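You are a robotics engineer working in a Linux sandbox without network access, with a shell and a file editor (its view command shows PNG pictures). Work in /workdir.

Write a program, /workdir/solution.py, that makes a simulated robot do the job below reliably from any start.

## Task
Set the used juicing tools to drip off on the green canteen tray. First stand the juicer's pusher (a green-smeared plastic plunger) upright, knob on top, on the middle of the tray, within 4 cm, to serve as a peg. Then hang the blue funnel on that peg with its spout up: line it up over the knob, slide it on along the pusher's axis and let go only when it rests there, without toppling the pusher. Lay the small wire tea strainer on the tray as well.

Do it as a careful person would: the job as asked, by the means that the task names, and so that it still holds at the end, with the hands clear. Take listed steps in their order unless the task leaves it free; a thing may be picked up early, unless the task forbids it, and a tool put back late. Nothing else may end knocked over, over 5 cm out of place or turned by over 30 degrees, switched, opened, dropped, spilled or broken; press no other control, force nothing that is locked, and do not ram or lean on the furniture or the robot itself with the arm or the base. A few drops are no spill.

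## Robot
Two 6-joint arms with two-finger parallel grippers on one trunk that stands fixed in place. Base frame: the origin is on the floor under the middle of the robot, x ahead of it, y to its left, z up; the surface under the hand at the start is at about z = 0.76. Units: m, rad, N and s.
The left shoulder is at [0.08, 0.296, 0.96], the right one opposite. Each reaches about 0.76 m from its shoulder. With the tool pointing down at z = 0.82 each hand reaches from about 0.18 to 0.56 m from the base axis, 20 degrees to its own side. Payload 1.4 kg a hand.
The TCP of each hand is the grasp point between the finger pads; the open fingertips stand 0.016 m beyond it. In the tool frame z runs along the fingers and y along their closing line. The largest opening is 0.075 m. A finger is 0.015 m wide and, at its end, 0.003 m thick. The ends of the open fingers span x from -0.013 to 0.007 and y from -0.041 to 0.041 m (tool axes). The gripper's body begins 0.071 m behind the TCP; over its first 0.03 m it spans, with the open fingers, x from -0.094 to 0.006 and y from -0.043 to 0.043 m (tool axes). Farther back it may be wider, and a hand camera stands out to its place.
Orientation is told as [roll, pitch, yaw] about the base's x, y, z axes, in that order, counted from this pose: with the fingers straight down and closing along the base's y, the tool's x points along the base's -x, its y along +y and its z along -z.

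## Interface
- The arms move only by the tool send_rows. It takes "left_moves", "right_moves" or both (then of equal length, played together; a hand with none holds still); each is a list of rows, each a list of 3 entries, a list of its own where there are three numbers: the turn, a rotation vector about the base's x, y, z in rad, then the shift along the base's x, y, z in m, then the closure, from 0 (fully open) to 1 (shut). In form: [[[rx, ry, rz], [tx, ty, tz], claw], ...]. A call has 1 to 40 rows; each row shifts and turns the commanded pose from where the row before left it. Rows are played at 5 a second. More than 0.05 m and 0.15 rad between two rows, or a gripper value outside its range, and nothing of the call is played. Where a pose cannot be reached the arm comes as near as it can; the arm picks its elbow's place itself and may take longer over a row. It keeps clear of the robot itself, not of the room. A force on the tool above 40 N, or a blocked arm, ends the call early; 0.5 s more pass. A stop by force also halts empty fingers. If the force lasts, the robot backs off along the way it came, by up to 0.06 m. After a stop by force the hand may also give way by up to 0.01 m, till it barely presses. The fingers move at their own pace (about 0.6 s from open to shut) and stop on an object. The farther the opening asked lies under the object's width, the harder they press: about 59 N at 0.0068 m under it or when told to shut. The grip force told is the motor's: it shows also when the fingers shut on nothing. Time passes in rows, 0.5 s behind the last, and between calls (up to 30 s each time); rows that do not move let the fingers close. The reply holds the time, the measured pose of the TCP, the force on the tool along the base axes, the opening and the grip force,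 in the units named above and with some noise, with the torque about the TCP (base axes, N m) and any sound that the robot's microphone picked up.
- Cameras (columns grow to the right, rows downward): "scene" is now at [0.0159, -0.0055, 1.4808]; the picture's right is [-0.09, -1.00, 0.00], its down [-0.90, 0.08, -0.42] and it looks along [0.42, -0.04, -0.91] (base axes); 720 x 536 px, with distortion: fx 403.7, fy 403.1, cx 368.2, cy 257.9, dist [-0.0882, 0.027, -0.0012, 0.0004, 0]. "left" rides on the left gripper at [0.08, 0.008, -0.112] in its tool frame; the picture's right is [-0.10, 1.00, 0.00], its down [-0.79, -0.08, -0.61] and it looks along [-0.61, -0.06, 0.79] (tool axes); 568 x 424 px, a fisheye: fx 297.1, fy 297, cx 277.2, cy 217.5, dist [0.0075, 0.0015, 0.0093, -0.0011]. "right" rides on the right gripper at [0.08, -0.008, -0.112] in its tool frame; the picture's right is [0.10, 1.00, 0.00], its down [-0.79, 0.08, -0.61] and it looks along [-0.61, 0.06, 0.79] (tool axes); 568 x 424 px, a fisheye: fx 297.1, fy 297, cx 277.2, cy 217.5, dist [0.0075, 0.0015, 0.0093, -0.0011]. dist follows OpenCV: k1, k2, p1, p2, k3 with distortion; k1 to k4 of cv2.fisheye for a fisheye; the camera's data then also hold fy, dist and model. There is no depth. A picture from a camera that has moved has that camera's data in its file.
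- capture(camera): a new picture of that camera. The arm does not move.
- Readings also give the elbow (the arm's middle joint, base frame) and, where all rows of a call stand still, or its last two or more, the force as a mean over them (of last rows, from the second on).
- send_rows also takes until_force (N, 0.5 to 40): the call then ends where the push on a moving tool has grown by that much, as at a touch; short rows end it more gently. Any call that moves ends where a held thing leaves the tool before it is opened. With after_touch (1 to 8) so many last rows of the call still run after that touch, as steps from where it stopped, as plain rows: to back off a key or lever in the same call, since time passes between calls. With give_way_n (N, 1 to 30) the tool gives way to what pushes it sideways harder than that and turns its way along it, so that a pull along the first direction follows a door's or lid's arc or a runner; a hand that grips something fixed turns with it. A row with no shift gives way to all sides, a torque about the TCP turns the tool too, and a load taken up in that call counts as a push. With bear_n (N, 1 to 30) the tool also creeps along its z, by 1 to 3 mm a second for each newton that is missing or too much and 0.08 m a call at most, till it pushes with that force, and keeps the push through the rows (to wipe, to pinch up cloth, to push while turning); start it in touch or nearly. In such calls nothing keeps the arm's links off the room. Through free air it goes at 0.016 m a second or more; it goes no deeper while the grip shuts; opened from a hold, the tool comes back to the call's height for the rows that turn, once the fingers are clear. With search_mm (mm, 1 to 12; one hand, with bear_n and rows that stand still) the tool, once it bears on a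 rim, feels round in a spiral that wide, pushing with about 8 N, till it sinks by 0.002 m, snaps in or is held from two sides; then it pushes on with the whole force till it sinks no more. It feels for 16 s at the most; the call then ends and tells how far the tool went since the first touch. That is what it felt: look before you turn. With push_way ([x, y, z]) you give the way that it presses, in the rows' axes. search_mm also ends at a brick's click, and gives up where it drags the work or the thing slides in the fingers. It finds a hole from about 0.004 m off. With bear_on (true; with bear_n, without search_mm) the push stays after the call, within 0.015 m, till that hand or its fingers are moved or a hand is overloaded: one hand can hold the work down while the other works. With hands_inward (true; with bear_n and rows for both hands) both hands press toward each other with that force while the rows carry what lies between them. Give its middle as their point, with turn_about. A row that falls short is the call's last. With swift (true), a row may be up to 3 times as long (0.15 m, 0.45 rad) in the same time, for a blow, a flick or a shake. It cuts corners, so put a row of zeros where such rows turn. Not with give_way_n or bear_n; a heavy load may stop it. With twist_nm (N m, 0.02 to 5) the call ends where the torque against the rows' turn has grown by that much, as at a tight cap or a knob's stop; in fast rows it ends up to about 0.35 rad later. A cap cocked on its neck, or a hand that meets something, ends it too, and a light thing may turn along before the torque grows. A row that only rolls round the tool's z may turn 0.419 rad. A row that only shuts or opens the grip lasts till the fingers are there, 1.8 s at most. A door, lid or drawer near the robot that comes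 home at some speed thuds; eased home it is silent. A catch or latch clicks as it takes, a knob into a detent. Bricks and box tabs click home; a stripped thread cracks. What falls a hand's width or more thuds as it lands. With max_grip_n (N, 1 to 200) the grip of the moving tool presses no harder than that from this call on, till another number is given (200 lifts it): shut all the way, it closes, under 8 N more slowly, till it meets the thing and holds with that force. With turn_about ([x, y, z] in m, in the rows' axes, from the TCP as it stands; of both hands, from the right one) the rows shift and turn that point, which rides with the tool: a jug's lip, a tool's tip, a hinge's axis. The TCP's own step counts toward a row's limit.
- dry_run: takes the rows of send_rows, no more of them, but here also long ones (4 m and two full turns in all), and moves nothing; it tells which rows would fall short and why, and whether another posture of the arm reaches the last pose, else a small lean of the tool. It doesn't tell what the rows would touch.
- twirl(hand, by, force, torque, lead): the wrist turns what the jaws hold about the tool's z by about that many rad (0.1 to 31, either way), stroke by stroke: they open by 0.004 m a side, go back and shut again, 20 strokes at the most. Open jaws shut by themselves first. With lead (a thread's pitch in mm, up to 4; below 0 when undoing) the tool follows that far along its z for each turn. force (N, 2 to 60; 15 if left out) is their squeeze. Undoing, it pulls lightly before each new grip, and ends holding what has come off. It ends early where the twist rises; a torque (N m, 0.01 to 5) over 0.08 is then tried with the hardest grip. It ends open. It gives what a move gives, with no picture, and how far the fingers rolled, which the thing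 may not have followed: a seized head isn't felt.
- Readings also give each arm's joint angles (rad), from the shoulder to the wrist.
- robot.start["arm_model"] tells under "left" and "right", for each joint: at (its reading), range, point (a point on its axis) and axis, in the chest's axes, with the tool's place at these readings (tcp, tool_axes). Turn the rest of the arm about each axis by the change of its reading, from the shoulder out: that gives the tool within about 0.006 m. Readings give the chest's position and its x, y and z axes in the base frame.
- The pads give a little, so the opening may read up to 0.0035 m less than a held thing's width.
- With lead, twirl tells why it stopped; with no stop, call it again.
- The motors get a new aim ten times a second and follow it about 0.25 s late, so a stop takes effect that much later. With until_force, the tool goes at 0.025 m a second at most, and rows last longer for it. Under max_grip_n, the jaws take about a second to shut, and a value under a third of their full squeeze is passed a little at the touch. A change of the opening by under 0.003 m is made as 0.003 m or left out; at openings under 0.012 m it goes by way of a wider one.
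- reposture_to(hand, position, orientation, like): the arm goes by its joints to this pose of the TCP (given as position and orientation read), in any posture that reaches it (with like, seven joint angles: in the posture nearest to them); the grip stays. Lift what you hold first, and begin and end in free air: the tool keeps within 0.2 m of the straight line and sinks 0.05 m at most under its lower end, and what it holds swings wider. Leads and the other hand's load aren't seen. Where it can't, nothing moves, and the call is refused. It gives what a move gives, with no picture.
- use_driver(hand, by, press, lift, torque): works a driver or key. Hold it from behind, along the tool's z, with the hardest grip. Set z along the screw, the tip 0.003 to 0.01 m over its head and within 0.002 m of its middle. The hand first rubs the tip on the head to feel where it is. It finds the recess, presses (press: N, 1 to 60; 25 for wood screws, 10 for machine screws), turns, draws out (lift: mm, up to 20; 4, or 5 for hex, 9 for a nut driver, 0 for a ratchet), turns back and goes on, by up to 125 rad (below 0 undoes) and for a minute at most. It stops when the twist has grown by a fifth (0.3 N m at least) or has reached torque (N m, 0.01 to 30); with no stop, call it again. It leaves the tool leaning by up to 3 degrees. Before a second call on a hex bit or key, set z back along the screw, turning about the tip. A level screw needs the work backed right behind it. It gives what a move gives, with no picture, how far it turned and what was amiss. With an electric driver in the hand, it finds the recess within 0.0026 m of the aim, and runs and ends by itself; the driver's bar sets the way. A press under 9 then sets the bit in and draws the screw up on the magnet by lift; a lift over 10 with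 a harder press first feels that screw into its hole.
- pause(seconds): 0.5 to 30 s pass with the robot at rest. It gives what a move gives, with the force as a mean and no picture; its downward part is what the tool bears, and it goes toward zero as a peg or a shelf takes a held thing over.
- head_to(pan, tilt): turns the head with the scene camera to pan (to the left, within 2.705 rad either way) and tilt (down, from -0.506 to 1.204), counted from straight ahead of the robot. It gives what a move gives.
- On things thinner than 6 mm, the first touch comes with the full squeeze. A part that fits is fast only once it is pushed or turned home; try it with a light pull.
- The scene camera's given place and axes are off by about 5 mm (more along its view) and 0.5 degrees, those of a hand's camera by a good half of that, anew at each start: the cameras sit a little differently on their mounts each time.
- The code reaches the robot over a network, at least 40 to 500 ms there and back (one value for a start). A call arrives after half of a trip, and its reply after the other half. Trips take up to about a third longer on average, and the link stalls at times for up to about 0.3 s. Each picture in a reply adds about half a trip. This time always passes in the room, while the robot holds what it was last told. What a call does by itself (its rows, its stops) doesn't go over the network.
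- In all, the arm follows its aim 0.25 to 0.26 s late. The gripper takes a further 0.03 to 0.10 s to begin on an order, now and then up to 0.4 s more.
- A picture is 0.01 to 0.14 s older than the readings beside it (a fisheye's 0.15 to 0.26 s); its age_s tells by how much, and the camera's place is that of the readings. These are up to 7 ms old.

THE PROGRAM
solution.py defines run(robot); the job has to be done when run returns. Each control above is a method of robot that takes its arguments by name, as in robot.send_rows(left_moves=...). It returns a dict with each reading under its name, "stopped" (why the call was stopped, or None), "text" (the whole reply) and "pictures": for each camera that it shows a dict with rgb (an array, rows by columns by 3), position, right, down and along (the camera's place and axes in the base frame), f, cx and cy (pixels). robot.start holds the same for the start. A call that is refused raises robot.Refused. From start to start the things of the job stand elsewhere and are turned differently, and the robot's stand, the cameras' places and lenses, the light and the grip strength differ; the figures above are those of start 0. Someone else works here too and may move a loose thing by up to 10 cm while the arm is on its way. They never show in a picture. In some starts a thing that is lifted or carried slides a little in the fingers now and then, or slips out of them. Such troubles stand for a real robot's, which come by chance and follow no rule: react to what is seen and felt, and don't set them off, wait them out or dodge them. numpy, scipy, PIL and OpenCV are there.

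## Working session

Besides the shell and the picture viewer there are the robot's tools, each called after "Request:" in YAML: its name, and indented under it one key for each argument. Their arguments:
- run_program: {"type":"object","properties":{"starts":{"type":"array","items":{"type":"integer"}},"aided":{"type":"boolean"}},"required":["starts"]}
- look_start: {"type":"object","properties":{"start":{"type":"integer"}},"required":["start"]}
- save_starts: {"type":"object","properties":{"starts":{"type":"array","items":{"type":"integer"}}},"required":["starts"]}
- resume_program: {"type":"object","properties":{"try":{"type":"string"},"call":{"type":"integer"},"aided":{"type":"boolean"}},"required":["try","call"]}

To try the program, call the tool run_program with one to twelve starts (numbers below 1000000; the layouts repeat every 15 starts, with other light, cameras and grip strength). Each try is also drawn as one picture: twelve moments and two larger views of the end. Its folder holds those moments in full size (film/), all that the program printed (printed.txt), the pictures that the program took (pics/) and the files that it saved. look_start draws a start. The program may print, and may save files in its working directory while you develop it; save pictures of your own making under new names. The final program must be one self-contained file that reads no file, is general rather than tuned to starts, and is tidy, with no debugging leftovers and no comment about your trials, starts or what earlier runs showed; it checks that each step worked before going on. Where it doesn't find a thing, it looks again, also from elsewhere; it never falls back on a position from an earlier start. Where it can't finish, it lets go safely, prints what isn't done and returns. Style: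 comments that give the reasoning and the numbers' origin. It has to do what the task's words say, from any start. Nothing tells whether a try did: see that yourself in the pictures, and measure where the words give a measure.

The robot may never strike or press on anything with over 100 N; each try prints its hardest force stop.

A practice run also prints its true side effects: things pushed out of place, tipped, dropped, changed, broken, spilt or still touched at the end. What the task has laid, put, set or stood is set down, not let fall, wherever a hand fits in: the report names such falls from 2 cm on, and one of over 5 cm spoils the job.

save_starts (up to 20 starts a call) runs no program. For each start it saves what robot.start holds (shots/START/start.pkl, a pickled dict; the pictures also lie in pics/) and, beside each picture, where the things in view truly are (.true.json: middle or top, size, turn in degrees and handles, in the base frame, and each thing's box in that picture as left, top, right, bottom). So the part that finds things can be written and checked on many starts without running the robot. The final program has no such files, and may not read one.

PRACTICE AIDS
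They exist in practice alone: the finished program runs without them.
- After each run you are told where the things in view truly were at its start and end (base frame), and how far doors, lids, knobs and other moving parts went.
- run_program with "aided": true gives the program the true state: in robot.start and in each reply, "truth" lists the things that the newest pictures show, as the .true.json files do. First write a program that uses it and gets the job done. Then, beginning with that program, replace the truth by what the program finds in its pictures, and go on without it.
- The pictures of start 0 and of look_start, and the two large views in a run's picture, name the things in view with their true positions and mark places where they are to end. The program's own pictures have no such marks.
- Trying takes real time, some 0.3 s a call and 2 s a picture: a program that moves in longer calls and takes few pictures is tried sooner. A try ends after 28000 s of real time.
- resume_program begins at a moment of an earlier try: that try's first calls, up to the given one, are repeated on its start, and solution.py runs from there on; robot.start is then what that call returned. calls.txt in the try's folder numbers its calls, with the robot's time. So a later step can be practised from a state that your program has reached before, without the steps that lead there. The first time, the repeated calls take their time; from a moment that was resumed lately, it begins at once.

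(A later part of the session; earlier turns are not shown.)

Request:
run_program:
  starts: [113,114,115,116,117,118,119,120,121,122,123,124]

```text
start 113: the program ran to its end; ended at 373 s after 207 calls; force stops 0; side effects: none; picture: runs/028_start113/film.png
truly, at the start (base frame, m): juicer pusher middle [0.568, 0.108, 0.833], turned 56.0 degrees; serving tray top [0.39, -0.19, 0.764], turned -90.0 degrees; funnel middle [0.374, 0.157, 0.822], turned 3.0 degrees; tea strainer middle [0.25, 0.16, 0.784], turned -90.0 degrees; canteen tray middle [0.39, -0.19, 0.771], turned -90.0 degrees; yellow power lead middle [0.395, 0.58, 1.003]; left juicer latch middle [0.439, 0.401, 0.89], turned to 0.0 degrees (shut 0.0, open 28.0); juicer lid middle [0.462, 0.317, 0.947], turned -90.0 degrees; cup sealer middle [0.352, -0.557, 0.97], turned -90.0 degrees; sealer drawer middle [0.316, -0.562, 0.822], slid to 0.0 (shut 0.0, open 0.125); pulp lump middle [0.355, 0.321, 0.792], turned 99.0 degrees; pulp box middle [0.356, 0.317, 0.805], turned -90.0 degrees; pulp lump middle [0.358, 0.329, 0.78], turned -89.0 degrees; pulp lump middle [0.358, 0.301, 0.795], turned 160.0 degrees; juicer strainer middle [0.49, 0.311, 0.889], turned -90.0 degrees; plastic cup middle [0.491, 0.454, 0.823], turned 110.0 degrees
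truly, at the end (base frame, m): juicer pusher middle [0.392, -0.194, 0.837], turned -4.0 degrees; serving tray top [0.39, -0.19, 0.764], turned -90.0 degrees; funnel middle [0.401, -0.194, 0.914], turned 4.0 degrees; tea strainer middle [0.365, -0.061, 0.788], turned -1.0 degrees; juicer lid middle [0.462, 0.317, 0.947], turned -90.0 degrees; right juicer latch middle [0.439, 0.233, 0.89], turned to 0.0 degrees (shut 0.0, open 28.0); left juicer latch middle [0.439, 0.401, 0.89], turned to 0.0 degrees (shut 0.0, open 28.0); pulp lump middle [0.358, 0.301, 0.795], turned 160.0 degrees; pulp box middle [0.356, 0.317, 0.805], turned -90.0 degrees; pulp lump middle [0.355, 0.321, 0.792], turned 99.0 degrees; pulp lump middle [0.358, 0.329, 0.78], turned -89.0 degrees; juicer strainer middle [0.49, 0.311, 0.889], turned -90.0 degrees; yellow power lead middle [0.395, 0.58, 1.003]; film roll middle [0.356, -0.562, 1.152], turned to -0.0 degrees (shut 0.0, open 360.0); juicer middle [0.484, 0.317, 0.835], turned -90.0 degrees; canteen tray middle [0.39, -0.19, 0.771], turned -90.0 degrees
truly, parts that move: left juicer latch turns from 0 (shut) to 28 (open) degrees: 0 at the start, 0 to 0 on the way, 0 at the end; sealer drawer slides from 0 (shut) to 125 (open) mm: 0 at the start, 0 to 0 on the way, 0 at the end; right juicer latch turns from 0 (shut) to 28 (open) degrees: 0 at the start, 0 to 0 on the way, 0 at the end; film roll turns from 0 (shut) to 360 (open) degrees: -0 at the start, -0 to -0 on the way, -0 at the end; sealer plate slides from 0 (shut) to 26 (open) mm: -0 at the start, -0 to -0 on the way, -0 at the end; golden syrup bottle flip lid turns from 0 (shut) to 150 (open) degrees: -0 at the start, -0 to -0 on the way, -0 at the end; tool drawer slides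 from 0 (shut) to 340 (open) mm: 0 at the start, 0 to 0 on the way, 0 at the end
Could not hang the funnel on the pusher yet: the funnel is not where it was
Done: all three tools are on the tray.

start 114: the program ran to its end; ended at 273 s after 199 calls; force stops 0; side effects: none; picture: runs/028_start114/film.png
truly, at the start (base frame, m): juicer pusher middle [0.561, 0.099, 0.833], turned -76.0 degrees; serving tray top [0.39, -0.19, 0.764], turned -90.0 degrees; funnel middle [0.387, 0.123, 0.822], turned -107.0 degrees; tea strainer middle [0.26, 0.167, 0.784], turned 90.0 degrees; canteen tray middle [0.39, -0.19, 0.771], turned -90.0 degrees; yellow power lead middle [0.395, 0.58, 1.003]; left juicer latch middle [0.439, 0.401, 0.89], turned to 0.0 degrees (shut 0.0, open 28.0); cup sealer middle [0.352, -0.557, 0.97], turned -90.0 degrees; juicer lid middle [0.462, 0.317, 0.947], turned -90.0 degrees; sealer drawer middle [0.316, -0.562, 0.822], slid to 0.0 (shut 0.0, open 0.125); pulp lump middle [0.355, 0.321, 0.792], turned 99.0 degrees; pulp box middle [0.356, 0.317, 0.805], turned -90.0 degrees; pulp lump middle [0.358, 0.329, 0.78], turned -89.0 degrees; pulp lump middle [0.358, 0.301, 0.795], turned 160.0 degrees; juicer strainer middle [0.49, 0.311, 0.889], turned -90.0 degrees; plastic cup middle [0.491, 0.454, 0.823], turned 110.0 degrees
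truly, at the end (base frame, m): juicer pusher middle [0.397, -0.193, 0.837], turned -145.0 degrees; serving tray top [0.39, -0.19, 0.764], turned -90.0 degrees; funnel middle [0.393, -0.203, 0.914], turned -106.0 degrees; tea strainer middle [0.353, -0.06, 0.788], turned -150.0 degrees; juicer lid middle [0.462, 0.317, 0.947], turned -90.0 degrees; left juicer latch middle [0.439, 0.401, 0.89], turned to 0.0 degrees (shut 0.0, open 28.0); yellow power lead middle [0.395, 0.58, 1.003]; right juicer latch middle [0.439, 0.233, 0.89], turned to 0.0 degrees (shut 0.0, open 28.0); pulp box middle [0.356, 0.317, 0.805], turned -90.0 degrees; pulp lump middle [0.355, 0.321, 0.792], turned 99.0 degrees; pulp lump middle [0.358, 0.301, 0.795], turned 160.0 degrees; pulp lump middle [0.358, 0.329, 0.78], turned -89.0 degrees; juicer strainer middle [0.49, 0.311, 0.889], turned -90.0 degrees; juicer middle [0.484, 0.317, 0.835], turned -90.0 degrees; film roll middle [0.356, -0.562, 1.152], turned to -0.0 degrees (shut 0.0, open 360.0); canteen tray middle [0.39, -0.19, 0.771], turned -90.0 degrees
truly, parts that move: left juicer latch turns from 0 (shut) to 28 (open) degrees: 0 at the start, 0 to 0 on the way, 0 at the end; sealer drawer slides from 0 (shut) to 125 (open) mm: 0 at the start, 0 to 0 on the way, 0 at the end; right juicer latch turns from 0 (shut) to 28 (open) degrees: 0 at the start, 0 to 0 on the way, 0 at the end; film roll turns from 0 (shut) to 360 (open) degrees: -0 at the start, -0 to -0 on the way, -0 at the end; sealer plate slides from 0 (shut) to 26 (open) mm: -0 at the start, -0 to -0 on the way, -0 at the end; tool drawer slides from 0 (shut) to 340 (open) mm: 0 at the start, 0 to 0 on the way, 0 at the end
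Done: all three tools are on the tray.

start 115: the program ran to its end; ended at 260 s after 194 calls; force stops 0; side effects: none; picture: runs/028_start115/film.png
truly, at the start (base frame, m): juicer pusher middle [0.676, 0.242, 0.833], turned -171.0 degrees; serving tray top [0.414, -0.087, 0.764], turned 91.0 degrees; funnel middle [0.42, 0.22, 0.822], turned -90.0 degrees; tea strainer middle [0.289, 0.249, 0.784], turned -91.0 degrees; pulp lump middle [0.405, 0.421, 0.792], turned 99.0 degrees; canteen tray middle [0.414, -0.087, 0.771], turned 91.0 degrees; pulp box middle [0.406, 0.417, 0.805], turned -90.0 degrees; right juicer latch middle [0.489, 0.333, 0.89], turned to 0.0 degrees (shut 0.0, open 28.0); pulp lump middle [0.408, 0.429, 0.78], turned -89.0 degrees; pulp lump middle [0.437, 0.433, 0.782], turned 10.0 degrees; juicer lid middle [0.512, 0.417, 0.947], turned -90.0 degrees; sealer drawer middle [0.366, -0.462, 0.822], slid to 0.0 (shut 0.0, open 0.125); cup sealer middle [0.402, -0.457, 0.97], turned -90.0 degrees; juicer middle [0.534, 0.417, 0.835], turned -90.0 degrees; juicer strainer middle [0.54, 0.411, 0.889], turned -90.0 degrees; tool drawer middle [0.438, 0.25, 0.647], slid to 0.0 (shut 0.0, open 0.34)
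truly, at the end (base frame, m): juicer pusher middle [0.421, -0.094, 0.837], turned 171.0 degrees; serving tray top [0.414, -0.087, 0.764], turned 91.0 degrees; funnel middle [0.41, -0.091, 0.913], turned 165.0 degrees; tea strainer middle [0.383, 0.044, 0.788], turned -164.0 degrees; film roll middle [0.406, -0.462, 1.152], turned to -0.0 degrees (shut 0.0, open 360.0); sealer plate middle [0.391, -0.462, 0.944], slid to -0.0 (shut 0.0, open 0.026); juicer lid middle [0.512, 0.417, 0.947], turned -90.0 degrees; cup sealer middle [0.402, -0.457, 0.97], turned -90.0 degrees; right juicer latch middle [0.489, 0.333, 0.89], turned to 0.0 degrees (shut 0.0, open 28.0); pulp lump middle [0.408, 0.401, 0.795], turned 160.0 degrees; sealer power switch middle [0.336, -0.547, 1.006], turned to -10.0 degrees (shut -10.0, open 10.0); pulp lump middle [0.405, 0.421, 0.792], turned 99.0 degrees; pulp box middle [0.406, 0.417, 0.805], turned -90.0 degrees; left juicer latch middle [0.489, 0.501, 0.89], turned to 0.0 degrees (shut 0.0, open 28.0); pulp lump middle [0.409, 0.4, 0.779], turned -39.0 degrees; pulp lump middle [0.408, 0.429, 0.78], turned -89.0 degrees
truly, parts that move: right juicer latch turns from 0 (shut) to 28 (open) degrees: 0 at the start, 0 to 0 on the way, 0 at the end; sealer drawer slides from 0 (shut) to 125 (open) mm: 0 at the start, 0 to 0 on the way, 0 at the end; tool drawer slides from 0 (shut) to 340 (open) mm: 0 at the start, 0 to 0 on the way, 0 at the end; film roll turns from 0 (shut) to 360 (open) degrees: -0 at the start, -0 to -0 on the way, -0 at the end; left juicer latch turns from 0 (shut) to 28 (open) degrees: 0 at the start, 0 to 0 on the way, 0 at the end; sealer power switch turns from -10 (shut) to 10 (open) degrees: -10 at the start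, -10 to -10 on the way, -10 at the end; sealer plate slides from 0 (shut) to 26 (open) mm: -0 at the start, -0 to -0 on the way, -0 at the end; golden syrup bottle flip lid turns from 0 (shut) to 150 (open) degrees: -0 at the start, -0 to -0 on the way, -0 at the end
Done: all three tools are on the tray.

start 116: the program ran to its end; ended at 276 s after 202 calls; force stops 0; side effects: none; picture: runs/028_start116/film.png
truly, at the start (base frame, m): juicer pusher middle [0.651, 0.155, 0.833], turned 98.0 degrees; serving tray top [0.44, -0.14, 0.764], turned -90.0 degrees; funnel middle [0.463, 0.191, 0.822], turned 12.0 degrees; tea strainer middle [0.3, 0.21, 0.784], turned -90.0 degrees; pulp box middle [0.406, 0.367, 0.805], turned -90.0 degrees; right juicer latch middle [0.489, 0.283, 0.89], turned to 0.0 degrees (shut 0.0, open 28.0); pulp lump middle [0.408, 0.379, 0.78], turned -89.0 degrees; canteen tray middle [0.44, -0.14, 0.771], turned -90.0 degrees; sealer drawer middle [0.366, -0.512, 0.822], slid to 0.0 (shut 0.0, open 0.125); cup sealer middle [0.402, -0.507, 0.97], turned -90.0 degrees; juicer lid middle [0.512, 0.367, 0.947], turned -90.0 degrees; juicer middle [0.534, 0.367, 0.835], turned -90.0 degrees; juicer strainer middle [0.54, 0.361, 0.889], turned -90.0 degrees; tool drawer middle [0.438, 0.2, 0.647], slid to 0.0 (shut 0.0, open 0.34); film roll middle [0.406, -0.512, 1.152], turned to -0.0 degrees (shut 0.0, open 360.0); plastic cup middle [0.541, 0.504, 0.823], turned 110.0 degrees
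truly, at the end (base frame, m): juicer pusher middle [0.44, -0.144, 0.837], turned 49.0 degrees; serving tray top [0.44, -0.14, 0.764], turned -90.0 degrees; funnel middle [0.443, -0.153, 0.914], turned -73.0 degrees; tea strainer middle [0.403, -0.032, 0.788], turned 30.0 degrees; juicer lid middle [0.512, 0.367, 0.947], turned -90.0 degrees; right juicer latch middle [0.489, 0.283, 0.89], turned to 0.0 degrees (shut 0.0, open 28.0); left juicer latch middle [0.489, 0.451, 0.89], turned to 0.0 degrees (shut 0.0, open 28.0); pulp lump middle [0.408, 0.351, 0.795], turned 160.0 degrees; pulp lump middle [0.405, 0.371, 0.792], turned 99.0 degrees; pulp box middle [0.406, 0.367, 0.805], turned -90.0 degrees; pulp lump middle [0.408, 0.379, 0.78], turned -89.0 degrees; film roll middle [0.406, -0.512, 1.152], turned to -0.0 degrees (shut 0.0, open 360.0); sealer plate middle [0.391, -0.512, 0.944], slid to -0.0 (shut 0.0, open 0.026); juicer strainer middle [0.54, 0.361, 0.889], turned -90.0 degrees; cup sealer middle [0.402, -0.507, 0.97], turned -90.0 degrees; yellow power lead middle [0.445, 0.63, 1.003]
truly, parts that move: right juicer latch turns from 0 (shut) to 28 (open) degrees: 0 at the start, 0 to 0 on the way, 0 at the end; sealer drawer slides from 0 (shut) to 125 (open) mm: 0 at the start, 0 to 0 on the way, 0 at the end; tool drawer slides from 0 (shut) to 340 (open) mm: 0 at the start, 0 to 0 on the way, 0 at the end; film roll turns from 0 (shut) to 360 (open) degrees: -0 at the start, -0 to -0 on the way, -0 at the end; left juicer latch turns from 0 (shut) to 28 (open) degrees: 0 at the start, 0 to 0 on the way, 0 at the end; sealer power switch turns from -10 (shut) to 10 (open) degrees: -10 at the start, -10 to -10 on the way, -10 at the end; sealer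 plate slides from 0 (shut) to 26 (open) mm: -0 at the start, -0 to -0 on the way, -0 at the end; golden syrup bottle flip lid turns from 0 (shut) to 150 (open) degrees: -0 at the start, -0 to -0 on the way, -0 at the end
Done: all three tools are on the tray.

start 117: the program ran to its end; ended at 285 s after 179 calls; force stops 0; side effects: none; picture: runs/028_start117/film.png
truly, at the start (base frame, m): juicer pusher middle [0.612, 0.13, 0.833], turned -139.0 degrees; serving tray top [0.49, -0.19, 0.764], turned -90.0 degrees; funnel middle [0.47, 0.12, 0.822], turned -90.0 degrees; tea strainer middle [0.351, 0.199, 0.784], turned -87.0 degrees; pulp lump middle [0.455, 0.321, 0.792], turned 99.0 degrees; pulp lump middle [0.458, 0.301, 0.795], turned 160.0 degrees; pulp box middle [0.456, 0.317, 0.805], turned -90.0 degrees; pulp lump middle [0.459, 0.3, 0.779], turned -39.0 degrees; pulp lump middle [0.458, 0.329, 0.78], turned -89.0 degrees; canteen tray middle [0.49, -0.19, 0.771], turned -90.0 degrees; pulp lump middle [0.487, 0.329, 0.797], turned -149.0 degrees; pulp lump middle [0.488, 0.299, 0.789], turned -108.0 degrees; pulp lump middle [0.487, 0.333, 0.782], turned 10.0 degrees; right juicer latch middle [0.539, 0.233, 0.89], turned to 0.0 degrees (shut 0.0, open 28.0); left juicer latch middle [0.539, 0.401, 0.89], turned to 0.0 degrees (shut 0.0, open 28.0); juicer lid middle [0.562, 0.317, 0.947], turned -90.0 degrees
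truly, at the end (base frame, m): juicer pusher middle [0.496, -0.196, 0.837], turned 151.0 degrees; serving tray top [0.49, -0.19, 0.764], turned -90.0 degrees; funnel middle [0.495, -0.207, 0.914], turned -91.0 degrees; tea strainer middle [0.427, -0.096, 0.788], turned 59.0 degrees; juicer lid middle [0.562, 0.317, 0.947], turned -90.0 degrees; yellow power lead middle [0.495, 0.58, 1.003]; left juicer latch middle [0.539, 0.401, 0.89], turned to 0.0 degrees (shut 0.0, open 28.0); pulp lump middle [0.455, 0.321, 0.792], turned 99.0 degrees; pulp lump middle [0.458, 0.301, 0.795], turned 160.0 degrees; pulp box middle [0.456, 0.317, 0.805], turned -90.0 degrees; right juicer latch middle [0.539, 0.233, 0.89], turned to 0.0 degrees (shut 0.0, open 28.0); pulp lump middle [0.458, 0.329, 0.78], turned -89.0 degrees; pulp lump middle [0.459, 0.3, 0.779], turned -39.0 degrees; pulp lump middle [0.487, 0.333, 0.782], turned 10.0 degrees; juicer strainer middle [0.59, 0.311, 0.889], turned -90.0 degrees; canteen tray middle [0.49, -0.19, 0.771], turned -90.0 degrees
truly, parts that move: right juicer latch turns from 0 (shut) to 28 (open) degrees: 0 at the start, 0 to 0 on the way, 0 at the end; left juicer latch turns from 0 (shut) to 28 (open) degrees: 0 at the start, 0 to 0 on the way, 0 at the end; sealer drawer slides from 0 (shut) to 125 (open) mm: 0 at the start, 0 to 0 on the way, 0 at the end; sealer power switch turns from -10 (shut) to 10 (open) degrees: -10 at the start, -10 to -10 on the way, -10 at the end; film roll turns from 0 (shut) to 360 (open) degrees: -0 at the start, -0 to -0 on the way, -0 at the end; sealer plate slides from 0 (shut) to 26 (open) mm: -0 at the start, -0 to -0 on the way, -0 at the end; golden syrup bottle flip lid turns from 0 (shut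) to 150 (open) degrees: -0 at the start, -0 to -0 on the way, -0 at the end; tool drawer slides from 0 (shut) to 340 (open) mm: 0 at the start, 0 to 0 on the way, 0 at the end
Done: all three tools are on the tray.

start 118: the program ran to its end; ended at 331 s after 185 calls; force stops 0; side effects: none; picture: runs/028_start118/film.png
truly, at the start (base frame, m): juicer pusher middle [0.619, 0.134, 0.833], turned -117.0 degrees; serving tray top [0.44, -0.14, 0.764], turned -90.0 degrees; funnel middle [0.459, 0.184, 0.822], turned -112.0 degrees; tea strainer middle [0.3, 0.21, 0.784], turned -90.0 degrees; pulp lump middle [0.405, 0.371, 0.792], turned 99.0 degrees; pulp box middle [0.406, 0.367, 0.805], turned -90.0 degrees; right juicer latch middle [0.489, 0.283, 0.89], turned to 0.0 degrees (shut 0.0, open 28.0); pulp lump middle [0.408, 0.379, 0.78], turned -89.0 degrees; canteen tray middle [0.44, -0.14, 0.771], turned -90.0 degrees; sealer drawer middle [0.366, -0.512, 0.822], slid to 0.0 (shut 0.0, open 0.125); cup sealer middle [0.402, -0.507, 0.97], turned -90.0 degrees; juicer lid middle [0.512, 0.367, 0.947], turned -90.0 degrees; juicer middle [0.534, 0.367, 0.835], turned -90.0 degrees; juicer strainer middle [0.54, 0.361, 0.889], turned -90.0 degrees; tool drawer middle [0.438, 0.2, 0.647], slid to 0.0 (shut 0.0, open 0.34); film roll middle [0.406, -0.512, 1.152], turned to -0.0 degrees (shut 0.0, open 360.0)
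truly, at the end (base frame, m): juicer pusher middle [0.443, -0.147, 0.837], turned -156.0 degrees; serving tray top [0.44, -0.14, 0.764], turned -90.0 degrees; funnel middle [0.433, -0.144, 0.914], turned 168.0 degrees; tea strainer middle [0.419, -0.007, 0.788], turned -1.0 degrees; juicer lid middle [0.512, 0.367, 0.947], turned -90.0 degrees; right juicer latch middle [0.489, 0.283, 0.89], turned to 0.0 degrees (shut 0.0, open 28.0); pulp lump middle [0.408, 0.351, 0.795], turned 160.0 degrees; pulp lump middle [0.405, 0.371, 0.792], turned 99.0 degrees; pulp box middle [0.406, 0.367, 0.805], turned -90.0 degrees; left juicer latch middle [0.489, 0.451, 0.89], turned to 0.0 degrees (shut 0.0, open 28.0); pulp lump middle [0.409, 0.35, 0.779], turned -39.0 degrees; pulp lump middle [0.408, 0.379, 0.78], turned -89.0 degrees; film roll middle [0.406, -0.512, 1.152], turned to -0.0 degrees (shut 0.0, open 360.0); juicer strainer middle [0.54, 0.361, 0.889], turned -90.0 degrees; sealer plate middle [0.391, -0.512, 0.944], slid to -0.0 (shut 0.0, open 0.026); pulp lump middle [0.437, 0.383, 0.782], turned 10.0 degrees
truly, parts that move: right juicer latch turns from 0 (shut) to 28 (open) degrees: 0 at the start, 0 to 0 on the way, 0 at the end; sealer drawer slides from 0 (shut) to 125 (open) mm: 0 at the start, 0 to 0 on the way, 0 at the end; tool drawer slides from 0 (shut) to 340 (open) mm: 0 at the start, 0 to 0 on the way, 0 at the end; film roll turns from 0 (shut) to 360 (open) degrees: -0 at the start, -0 to -0 on the way, -0 at the end; left juicer latch turns from 0 (shut) to 28 (open) degrees: 0 at the start, 0 to 0 on the way, 0 at the end; sealer power switch turns from -10 (shut) to 10 (open) degrees: -10 at the start, -10 to -10 on the way, -10 at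 the end; sealer plate slides from 0 (shut) to 26 (open) mm: -0 at the start, -0 to -0 on the way, -0 at the end; golden syrup bottle flip lid turns from 0 (shut) to 150 (open) degrees: -0 at the start, -0 to -0 on the way, -0 at the end
Done: all three tools are on the tray.

start 119: the program ran to its end; ended at 346 s after 188 calls; force stops 0; side effects: none; picture: runs/028_start119/film.png
truly, at the start (base frame, m): juicer pusher middle [0.648, 0.19, 0.833], turned 89.0 degrees; serving tray top [0.39, -0.14, 0.764], turned -90.0 degrees; funnel middle [0.407, 0.171, 0.822], turned 19.0 degrees; tea strainer middle [0.229, 0.336, 0.784], turned 93.0 degrees; canteen tray middle [0.39, -0.14, 0.771], turned -90.0 degrees; pulp lump middle [0.355, 0.371, 0.792], turned 99.0 degrees; pulp box middle [0.356, 0.367, 0.805], turned -90.0 degrees; cup sealer middle [0.352, -0.507, 0.97], turned -90.0 degrees; left juicer latch middle [0.439, 0.451, 0.89], turned to 0.0 degrees (shut 0.0, open 28.0); pulp lump middle [0.358, 0.351, 0.795], turned 160.0 degrees; sealer drawer middle [0.316, -0.512, 0.822], slid to 0.0 (shut 0.0, open 0.125); yellow power lead middle [0.395, 0.63, 1.003]; plastic cup middle [0.491, 0.504, 0.823], turned 110.0 degrees; juicer lid middle [0.462, 0.367, 0.947], turned -90.0 degrees; juicer middle [0.484, 0.367, 0.835], turned -90.0 degrees; juicer strainer middle [0.49, 0.361, 0.889], turned -90.0 degrees
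truly, at the end (base frame, m): juicer pusher middle [0.395, -0.148, 0.837], turned 40.0 degrees; serving tray top [0.39, -0.14, 0.764], turned -90.0 degrees; funnel middle [0.402, -0.154, 0.915], turned -40.0 degrees; tea strainer middle [0.358, -0.009, 0.788], turned -165.0 degrees; juicer lid middle [0.462, 0.367, 0.947], turned -90.0 degrees; right juicer latch middle [0.439, 0.283, 0.89], turned to 0.0 degrees (shut 0.0, open 28.0); left juicer latch middle [0.439, 0.451, 0.89], turned to 0.0 degrees (shut 0.0, open 28.0); pulp lump middle [0.358, 0.351, 0.795], turned 160.0 degrees; pulp box middle [0.356, 0.367, 0.805], turned -90.0 degrees; pulp lump middle [0.355, 0.371, 0.792], turned 99.0 degrees; film roll middle [0.356, -0.512, 1.152], turned to -0.0 degrees (shut 0.0, open 360.0); juicer strainer middle [0.49, 0.361, 0.889], turned -90.0 degrees; pulp lump middle [0.358, 0.379, 0.78], turned -89.0 degrees; cup sealer middle [0.352, -0.507, 0.97], turned -90.0 degrees; sealer plate middle [0.341, -0.512, 0.944], slid to -0.0 (shut 0.0, open 0.026); yellow power lead middle [0.395, 0.63, 1.003]
truly, parts that move: left juicer latch turns from 0 (shut) to 28 (open) degrees: 0 at the start, 0 to 0 on the way, 0 at the end; sealer drawer slides from 0 (shut) to 125 (open) mm: 0 at the start, 0 to 0 on the way, 0 at the end; right juicer latch turns from 0 (shut) to 28 (open) degrees: 0 at the start, 0 to 0 on the way, 0 at the end; film roll turns from 0 (shut) to 360 (open) degrees: -0 at the start, -0 to -0 on the way, -0 at the end; sealer plate slides from 0 (shut) to 26 (open) mm: -0 at the start, -0 to -0 on the way, -0 at the end; sealer power switch turns from -10 (shut) to 10 (open) degrees: -10 at the start, -10 to -10 on the way, -10 at the end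; tool drawer slides from 0 (shut) to 340 (open) mm: 0 at the start, 0 to 0 on the way, 0 at the end; golden syrup bottle flip lid turns from 0 (shut) to 150 (open) degrees: -0 at the start, -0 to -0 on the way, -0 at the end
Done: all three tools are on the tray.

start 120: the program ran to its end; ended at 357 s after 193 calls; force stops 0; side effects: none; picture: runs/028_start120/film.png
truly, at the start (base frame, m): juicer pusher middle [0.542, 0.148, 0.833], turned -156.0 degrees; serving tray top [0.39, -0.14, 0.764], turned -90.0 degrees; funnel middle [0.37, 0.17, 0.822], turned -90.0 degrees; tea strainer middle [0.243, 0.203, 0.784], turned 95.0 degrees; right juicer latch middle [0.439, 0.283, 0.89], turned to 0.0 degrees (shut 0.0, open 28.0); juicer strainer middle [0.49, 0.361, 0.889], turned -90.0 degrees; juicer lid middle [0.462, 0.367, 0.947], turned -90.0 degrees; juicer middle [0.484, 0.367, 0.835], turned -90.0 degrees; juicer cord middle [0.632, 0.269, 0.775]; canteen tray middle [0.39, -0.14, 0.771], turned -90.0 degrees; pulp lump middle [0.358, 0.351, 0.795], turned 160.0 degrees; pulp box middle [0.356, 0.367, 0.805], turned -90.0 degrees; cup sealer middle [0.352, -0.507, 0.97], turned -90.0 degrees; sealer drawer middle [0.316, -0.512, 0.822], slid to 0.0 (shut 0.0, open 0.125); plastic cup middle [0.643, 0.367, 0.823], turned 90.0 degrees; plastic cup middle [0.635, 0.014, 0.884], turned 75.0 degrees
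truly, at the end (base frame, m): juicer pusher middle [0.391, -0.144, 0.837], turned 148.0 degrees; serving tray top [0.39, -0.14, 0.764], turned -90.0 degrees; funnel middle [0.381, -0.145, 0.914], turned -170.0 degrees; tea strainer middle [0.364, -0.018, 0.788], turned 15.0 degrees; juicer lid middle [0.462, 0.367, 0.947], turned -90.0 degrees; right juicer latch middle [0.439, 0.283, 0.89], turned to 0.0 degrees (shut 0.0, open 28.0); left juicer latch middle [0.439, 0.451, 0.89], turned to 0.0 degrees (shut 0.0, open 28.0); film roll middle [0.356, -0.512, 1.152], turned to -0.0 degrees (shut 0.0, open 360.0); pulp lump middle [0.358, 0.351, 0.795], turned 160.0 degrees; pulp box middle [0.356, 0.367, 0.805], turned -90.0 degrees; juicer strainer middle [0.49, 0.361, 0.889], turned -90.0 degrees; pulp lump middle [0.355, 0.371, 0.792], turned 99.0 degrees; cup sealer middle [0.352, -0.507, 0.97], turned -90.0 degrees; sealer plate middle [0.341, -0.512, 0.944], slid to -0.0 (shut 0.0, open 0.026); pulp lump middle [0.358, 0.379, 0.78], turned -89.0 degrees; yellow power lead middle [0.395, 0.63, 1.003]
truly, parts that move: right juicer latch turns from 0 (shut) to 28 (open) degrees: 0 at the start, 0 to 0 on the way, 0 at the end; sealer drawer slides from 0 (shut) to 125 (open) mm: 0 at the start, 0 to 0 on the way, 0 at the end; golden syrup bottle flip lid turns from 0 (shut) to 150 (open) degrees: -0 at the start, -0 to -0 on the way, -0 at the end; left juicer latch turns from 0 (shut) to 28 (open) degrees: 0 at the start, 0 to 0 on the way, 0 at the end; film roll turns from 0 (shut) to 360 (open) degrees: -0 at the start, -0 to -0 on the way, -0 at the end; sealer plate slides from 0 (shut) to 26 (open) mm: -0 at the start, -0 to -0 on the way, -0 at the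 end; sealer power switch turns from -10 (shut) to 10 (open) degrees: -10 at the start, -10 to -10 on the way, -10 at the end; tool drawer slides from 0 (shut) to 340 (open) mm: 0 at the start, 0 to 0 on the way, 0 at the end
Could not lay the strainer on the tray yet: the strainer is not where it was
Done: all three tools are on the tray.

start 121: the program ran to its end; ended at 302 s after 200 calls; force stops 0; side effects: none; picture: runs/028_start121/film.png
truly, at the start (base frame, m): juicer pusher middle [0.694, 0.216, 0.833], turned 151.0 degrees; serving tray top [0.44, -0.09, 0.764], turned -90.0 degrees; funnel middle [0.413, 0.222, 0.822], turned -90.0 degrees; tea strainer middle [0.299, 0.314, 0.784], turned -84.0 degrees; pulp lump middle [0.408, 0.401, 0.795], turned 160.0 degrees; pulp lump middle [0.409, 0.4, 0.779], turned -39.0 degrees; pulp lump middle [0.405, 0.421, 0.792], turned 99.0 degrees; pulp box middle [0.406, 0.417, 0.805], turned -90.0 degrees; right juicer latch middle [0.489, 0.333, 0.89], turned to 0.0 degrees (shut 0.0, open 28.0); canteen tray middle [0.44, -0.09, 0.771], turned -90.0 degrees; pulp lump middle [0.408, 0.429, 0.78], turned -89.0 degrees; pulp lump middle [0.437, 0.429, 0.797], turned -149.0 degrees; pulp lump middle [0.437, 0.433, 0.782], turned 10.0 degrees; juicer lid middle [0.512, 0.417, 0.947], turned -90.0 degrees; sealer drawer middle [0.366, -0.462, 0.822], slid to 0.0 (shut 0.0, open 0.125); cup sealer middle [0.402, -0.457, 0.97], turned -90.0 degrees
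truly, at the end (base frame, m): juicer pusher middle [0.445, -0.098, 0.837], turned 151.0 degrees; serving tray top [0.44, -0.09, 0.764], turned -90.0 degrees; funnel middle [0.436, -0.102, 0.914], turned -151.0 degrees; tea strainer middle [0.407, 0.038, 0.788], turned -150.0 degrees; film roll middle [0.406, -0.462, 1.152], turned to -0.0 degrees (shut 0.0, open 360.0); sealer plate middle [0.391, -0.462, 0.944], slid to -0.0 (shut 0.0, open 0.026); cup sealer middle [0.402, -0.457, 0.97], turned -90.0 degrees; juicer lid middle [0.512, 0.417, 0.947], turned -90.0 degrees; right juicer latch middle [0.489, 0.333, 0.89], turned to 0.0 degrees (shut 0.0, open 28.0); pulp lump middle [0.408, 0.401, 0.795], turned 160.0 degrees; sealer power switch middle [0.336, -0.547, 1.006], turned to -10.0 degrees (shut -10.0, open 10.0); pulp lump middle [0.405, 0.421, 0.792], turned 99.0 degrees; pulp box middle [0.406, 0.417, 0.805], turned -90.0 degrees; pulp lump middle [0.409, 0.4, 0.779], turned -39.0 degrees; left juicer latch middle [0.489, 0.501, 0.89], turned to 0.0 degrees (shut 0.0, open 28.0); pulp lump middle [0.408, 0.429, 0.78], turned -89.0 degrees
truly, parts that move: right juicer latch turns from 0 (shut) to 28 (open) degrees: 0 at the start, 0 to 0 on the way, 0 at the end; sealer drawer slides from 0 (shut) to 125 (open) mm: 0 at the start, 0 to 0 on the way, 0 at the end; left juicer latch turns from 0 (shut) to 28 (open) degrees: 0 at the start, 0 to 0 on the way, 0 at the end; film roll turns from 0 (shut) to 360 (open) degrees: -0 at the start, -0 to -0 on the way, -0 at the end; sealer power switch turns from -10 (shut) to 10 (open) degrees: -10 at the start, -10 to -10 on the way, -10 at the end; sealer plate slides from 0 (shut) to 26 (open) mm: -0 at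 the start, -0 to -0 on the way, -0 at the end; tool drawer slides from 0 (shut) to 340 (open) mm: 0 at the start, 0 to 0 on the way, 0 at the end; golden syrup bottle flip lid turns from 0 (shut) to 150 (open) degrees: -0 at the start, -0 to -0 on the way, -0 at the end
Done: all three tools are on the tray.

start 122: the program ran to its end; ended at 532 s after 320 calls; force stops 1, the hardest at 40 N; side effects: none; picture: runs/028_start122/film.png
truly, at the start (base frame, m): juicer pusher middle [0.652, 0.178, 0.833], turned 76.0 degrees; serving tray top [0.49, -0.14, 0.764], turned -90.0 degrees; funnel middle [0.491, 0.176, 0.822], turned -33.0 degrees; tea strainer middle [0.338, 0.186, 0.784], turned 98.0 degrees; pulp lump middle [0.458, 0.351, 0.795], turned 160.0 degrees; pulp lump middle [0.455, 0.371, 0.792], turned 99.0 degrees; pulp lump middle [0.459, 0.35, 0.779], turned -39.0 degrees; pulp box middle [0.456, 0.367, 0.805], turned -90.0 degrees; pulp lump middle [0.458, 0.379, 0.78], turned -89.0 degrees; pulp lump middle [0.488, 0.349, 0.789], turned -108.0 degrees; pulp lump middle [0.487, 0.379, 0.797], turned -149.0 degrees; canteen tray middle [0.49, -0.14, 0.771], turned -90.0 degrees; sealer drawer middle [0.416, -0.512, 0.822], slid to 0.0 (shut 0.0, open 0.125); sealer plate middle [0.441, -0.512, 0.944], slid to -0.0 (shut 0.0, open 0.026); pulp lump middle [0.487, 0.383, 0.782], turned 10.0 degrees; cup sealer middle [0.452, -0.507, 0.97], turned -90.0 degrees
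truly, at the end (base frame, m): juicer pusher middle [0.496, -0.143, 0.837], turned 7.0 degrees; serving tray top [0.49, -0.14, 0.764], turned -90.0 degrees; funnel middle [0.503, -0.149, 0.914], turned -33.0 degrees; tea strainer middle [0.459, -0.011, 0.788], turned -165.0 degrees; juicer lid middle [0.562, 0.367, 0.947], turned -90.0 degrees; pulp lump middle [0.458, 0.351, 0.795], turned 160.0 degrees; right juicer latch middle [0.539, 0.283, 0.89], turned to 0.0 degrees (shut 0.0, open 28.0); pulp lump middle [0.455, 0.371, 0.792], turned 99.0 degrees; pulp box middle [0.456, 0.367, 0.805], turned -90.0 degrees; film roll middle [0.456, -0.512, 1.152], turned to -0.0 degrees (shut 0.0, open 360.0); sealer plate middle [0.441, -0.512, 0.944], slid to -0.0 (shut 0.0, open 0.026); pulp lump middle [0.459, 0.35, 0.779], turned -39.0 degrees; pulp lump middle [0.458, 0.379, 0.78], turned -89.0 degrees; left juicer latch middle [0.539, 0.451, 0.89], turned to 0.0 degrees (shut 0.0, open 28.0); cup sealer middle [0.452, -0.507, 0.97], turned -90.0 degrees; pulp lump middle [0.487, 0.379, 0.797], turned -149.0 degrees
truly, parts that move: sealer drawer slides from 0 (shut) to 125 (open) mm: 0 at the start, 0 to 0 on the way, 0 at the end; sealer plate slides from 0 (shut) to 26 (open) mm: -0 at the start, -0 to -0 on the way, -0 at the end; right juicer latch turns from 0 (shut) to 28 (open) degrees: 0 at the start, 0 to 0 on the way, 0 at the end; film roll turns from 0 (shut) to 360 (open) degrees: -0 at the start, -0 to -0 on the way, -0 at the end; left juicer latch turns from 0 (shut) to 28 (open) degrees: 0 at the start, 0 to 0 on the way, 0 at the end; sealer power switch turns from -10 (shut) to 10 (open) degrees: -10 at the start, -10 to -10 on the way, -10 at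 the end; tool drawer slides from 0 (shut) to 340 (open) mm: 0 at the start, 0 to 0 on the way, 0 at the end
Could not lay the strainer on the tray yet: the left arm was stopped: stopped in row 2 (left hand): the force on the tool passed its limit at 40 N (the readings are from after the stop); the commanded pose is now the measured one
Done: all three tools are on the tray.

start 123: the program ran to its end; ended at 308 s after 209 calls; force stops 0; side effects: none; picture: runs/028_start123/film.png
truly, at the start (base frame, m): juicer pusher middle [0.704, 0.177, 0.833], turned -106.0 degrees; serving tray top [0.49, -0.14, 0.764], turned -90.0 degrees; funnel middle [0.484, 0.17, 0.822], turned 175.0 degrees; tea strainer middle [0.33, 0.194, 0.784], turned -94.0 degrees; pulp lump middle [0.458, 0.351, 0.795], turned 160.0 degrees; pulp lump middle [0.455, 0.371, 0.792], turned 99.0 degrees; pulp lump middle [0.459, 0.35, 0.779], turned -39.0 degrees; pulp box middle [0.456, 0.367, 0.805], turned -90.0 degrees; pulp lump middle [0.488, 0.349, 0.789], turned -108.0 degrees; pulp lump middle [0.487, 0.379, 0.797], turned -149.0 degrees; canteen tray middle [0.49, -0.14, 0.771], turned -90.0 degrees; sealer drawer middle [0.416, -0.512, 0.822], slid to 0.0 (shut 0.0, open 0.125); sealer plate middle [0.441, -0.512, 0.944], slid to -0.0 (shut 0.0, open 0.026); cup sealer middle [0.452, -0.507, 0.97], turned -90.0 degrees; right juicer latch middle [0.539, 0.283, 0.89], turned to 0.0 degrees (shut 0.0, open 28.0); juicer lid middle [0.562, 0.367, 0.947], turned -90.0 degrees
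truly, at the end (base frame, m): juicer pusher middle [0.493, -0.144, 0.837], turned -128.0 degrees; serving tray top [0.49, -0.14, 0.764], turned -90.0 degrees; funnel middle [0.482, -0.144, 0.913], turned 178.0 degrees; tea strainer middle [0.463, -0.001, 0.788], turned -1.0 degrees; juicer lid middle [0.562, 0.367, 0.947], turned -90.0 degrees; pulp lump middle [0.458, 0.351, 0.795], turned 160.0 degrees; pulp lump middle [0.455, 0.371, 0.792], turned 99.0 degrees; pulp box middle [0.456, 0.367, 0.805], turned -90.0 degrees; right juicer latch middle [0.539, 0.283, 0.89], turned to 0.0 degrees (shut 0.0, open 28.0); left juicer latch middle [0.539, 0.451, 0.89], turned to 0.0 degrees (shut 0.0, open 28.0); pulp lump middle [0.458, 0.379, 0.78], turned -89.0 degrees; pulp lump middle [0.459, 0.35, 0.779], turned -39.0 degrees; film roll middle [0.456, -0.512, 1.152], turned to -0.0 degrees (shut 0.0, open 360.0); sealer plate middle [0.441, -0.512, 0.944], slid to -0.0 (shut 0.0, open 0.026); cup sealer middle [0.452, -0.507, 0.97], turned -90.0 degrees; yellow power lead middle [0.495, 0.63, 1.003]
truly, parts that move: sealer drawer slides from 0 (shut) to 125 (open) mm: 0 at the start, 0 to 0 on the way, 0 at the end; sealer plate slides from 0 (shut) to 26 (open) mm: -0 at the start, -0 to -0 on the way, -0 at the end; right juicer latch turns from 0 (shut) to 28 (open) degrees: 0 at the start, 0 to 0 on the way, 0 at the end; film roll turns from 0 (shut) to 360 (open) degrees: -0 at the start, -0 to -0 on the way, -0 at the end; left juicer latch turns from 0 (shut) to 28 (open) degrees: 0 at the start, 0 to 0 on the way, 0 at the end; sealer power switch turns from -10 (shut) to 10 (open) degrees: -10 at the start, -10 to -10 on the way, -10 at the end; tool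 drawer slides from 0 (shut) to 340 (open) mm: 0 at the start, 0 to 0 on the way, 0 at the end
Could not lay the strainer on the tray yet: the strainer is not where it was
Done: all three tools are on the tray.

start 124: the program ran to its end; ended at 307 s after 197 calls; force stops 0; side effects: none; picture: runs/028_start124/film.png
truly, at the start (base frame, m): juicer pusher middle [0.627, 0.179, 0.833], turned -175.0 degrees; serving tray top [0.44, -0.14, 0.764], turned -90.0 degrees; funnel middle [0.411, 0.183, 0.822], turned -95.0 degrees; tea strainer middle [0.275, 0.307, 0.784], turned 92.0 degrees; pulp box middle [0.406, 0.367, 0.805], turned -90.0 degrees; right juicer latch middle [0.489, 0.283, 0.89], turned to 0.0 degrees (shut 0.0, open 28.0); pulp lump middle [0.408, 0.379, 0.78], turned -89.0 degrees; canteen tray middle [0.44, -0.14, 0.771], turned -90.0 degrees; sealer drawer middle [0.366, -0.512, 0.822], slid to 0.0 (shut 0.0, open 0.125); cup sealer middle [0.402, -0.507, 0.97], turned -90.0 degrees; juicer lid middle [0.512, 0.367, 0.947], turned -90.0 degrees; juicer middle [0.534, 0.367, 0.835], turned -90.0 degrees; juicer strainer middle [0.54, 0.361, 0.889], turned -90.0 degrees; tool drawer middle [0.438, 0.2, 0.647], slid to 0.0 (shut 0.0, open 0.34); plastic cup middle [0.541, 0.504, 0.823], turned 110.0 degrees; juicer cord middle [0.682, 0.269, 0.775]
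truly, at the end (base frame, m): juicer pusher middle [0.441, -0.145, 0.837], turned 135.0 degrees; serving tray top [0.44, -0.14, 0.764], turned -90.0 degrees; funnel middle [0.43, -0.146, 0.914], turned -169.0 degrees; tea strainer middle [0.411, 0.008, 0.788], turned -165.0 degrees; juicer lid middle [0.512, 0.367, 0.947], turned -90.0 degrees; right juicer latch middle [0.489, 0.283, 0.89], turned to 0.0 degrees (shut 0.0, open 28.0); pulp lump middle [0.408, 0.351, 0.795], turned 160.0 degrees; pulp lump middle [0.405, 0.371, 0.792], turned 99.0 degrees; left juicer latch middle [0.489, 0.451, 0.89], turned to 0.0 degrees (shut 0.0, open 28.0); pulp box middle [0.406, 0.367, 0.805], turned -90.0 degrees; film roll middle [0.406, -0.512, 1.152], turned to -0.0 degrees (shut 0.0, open 360.0); pulp lump middle [0.408, 0.379, 0.78], turned -89.0 degrees; sealer plate middle [0.391, -0.512, 0.944], slid to -0.0 (shut 0.0, open 0.026); cup sealer middle [0.402, -0.507, 0.97], turned -90.0 degrees; juicer strainer middle [0.54, 0.361, 0.889], turned -90.0 degrees; pulp lump middle [0.437, 0.383, 0.782], turned 10.0 degrees
truly, parts that move: right juicer latch turns from 0 (shut) to 28 (open) degrees: 0 at the start, 0 to 0 on the way, 0 at the end; sealer drawer slides from 0 (shut) to 125 (open) mm: 0 at the start, 0 to 0 on the way, 0 at the end; tool drawer slides from 0 (shut) to 340 (open) mm: 0 at the start, 0 to 0 on the way, 0 at the end; left juicer latch turns from 0 (shut) to 28 (open) degrees: 0 at the start, 0 to 0 on the way, 0 at the end; sealer power switch turns from -10 (shut) to 10 (open) degrees: -10 at the start, -10 to -10 on the way, -10 at the end; film roll turns from 0 (shut) to 360 (open) degrees: -0 at the start, -0 to -0 on the way, -0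 at the end; sealer plate slides from 0 (shut) to 26 (open) mm: -0 at the start, -0 to -0 on the way, -0 at the end; golden syrup bottle flip lid turns from 0 (shut) to 150 (open) degrees: -0 at the start, -0 to -0 on the way, -0 at the end
Done: all three tools are on the tray.
```

```bash
cd /workdir/runs/028_start122; ls | head; ls pics | wc -l; grep -n -i -E "stop" calls.txt | cut -c1-200 | head; sed -n 135,260p calls.txt | cut -c1-110 | awk '{printf "%s | ", $0} NR%3==0{print ""}' | cut -c1-260
```

```text
calls.txt
film
film.png
pics
printed.txt
solution.py
184
135 231.0 s send_rows | 136 232.9 s send_rows | 137 235.8 s send_rows | 
138 237.3 s send_rows | 139 237.7 s capture | 140 241.2 s send_rows | 
141 241.6 s capture | 142 244.9 s send_rows | 143 246.4 s send_rows | 
144 247.9 s send_rows | 145 250.6 s send_rows | 146 251.0 s capture | 
147 253.4 s send_rows | 148 254.9 s send_rows | 149 256.4 s send_rows | 
150 257.9 s send_rows | 151 259.4 s send_rows | 152 260.9 s send_rows | 
153 262.4 s send_rows | 154 263.9 s send_rows | 155 265.4 s send_rows | 
156 267.0 s send_rows | 157 268.4 s send_rows | 158 269.9 s send_rows | 
159 271.4 s send_rows | 160 272.9 s send_rows | 161 274.4 s send_rows | 
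162 275.9 s send_rows | 163 277.4 s send_rows | 164 278.9 s send_rows | 
165 280.4 s send_rows | 166 281.9 s send_rows | 167 283.4 s send_rows | 
168 285.0 s send_rows | 169 286.5 s send_rows | 170 287.9 s send_rows | 
171 289.4 s send_rows | 172 290.9 s send_rows | 173 292.4 s send_rows | 
174 293.9 s send_rows | 175 295.5 s send_rows | 176 296.9 s send_rows | 
177 298.4 s send_rows | 178 299.9 s send_rows | 179 301.4 s send_rows | 
180 303.0 s send_rows | 181 304.5 s send_rows | 182 306.0 s send_rows | 
183 307.5 s send_rows | 184 309.0 s send_rows | 185 310.4 s send_rows | 
186 312.0 s send_rows | 187 313.4 s send_rows | 188 314.9 s send_rows | 
189 316.4 s send_rows | 190 317.9 s send_rows | 191 319.4 s send_rows | 
192 320.9 s send_rows | 193 322.4 s send_rows | 194 323.9 s send_rows | 
195 325.3 s send_rows | 196 326.8 s send_rows | 197 328.3 s send_rows | 
198 329.8 s send_rows | 199 331.4 s send_rows | 200 332.9 s send_rows | 
201 334.4 s send_rows | 202 335.9 s send_rows | 203 337.4 s send_rows | 
204 338.8 s send_rows | 205 340.3 s send_rows | 206 341.8 s send_rows | 
207 343.3 s send_rows | 208 344.8 s send_rows | 209 346.3 s send_rows | 
210 347.8 s send_rows | 211 349.3 s send_rows | 212 350.8 s send_rows | 
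213 352.2 s send_rows | 214 353.7 s send_rows | 215 355.2 s send_rows | 
216 356.7 s send_rows | 217 358.2 s send_rows | 218 359.7 s send_rows | 
219 361.2 s send_rows | 220 362.7 s send_rows | 221 364.2 s send_rows | 
222 366.1 s send_rows | 223 367.3 s send_rows | 224 368.7 s head_to | 
225 374.8 s send_rows | 226 376.5 s send_rows | 227 376.9 s capture | 
228 377.6 s capture | 229 378.2 s capture | 230 393.3 s send_rows | 
231 395.0 s send_rows | 232 395.4 s capture | 233 398.2 s send_rows | 
234 399.7 s send_rows | 235 400.1 s capture | 236 402.7 s send_rows | 
237 403.1 s capture | 238 405.7 s send_rows | 239 407.2 s send_rows | 
240 408.7 s send_rows | 241 409.1 s capture | 242 411.4 s send_rows | 
243 412.8 s send_rows | 244 414.7 s send_rows | 245 417.4 s send_rows | 
246 417.8 s capture | 247 421.3 s send_rows | 248 421.6 s capture | 
249 424.3 s send_rows | 250 424.6 s capture | 251 427.3 s send_rows | 
252 427.7 s capture | 253 430.4 s send_rows | 254 430.8 s capture | 
255 433.5 s send_rows | 256 433.9 s capture | 257 436.6 s send_rows | 
258 437.0 s capture | 259 439.6 s send_rows | 260 440.0 s capture | 
```

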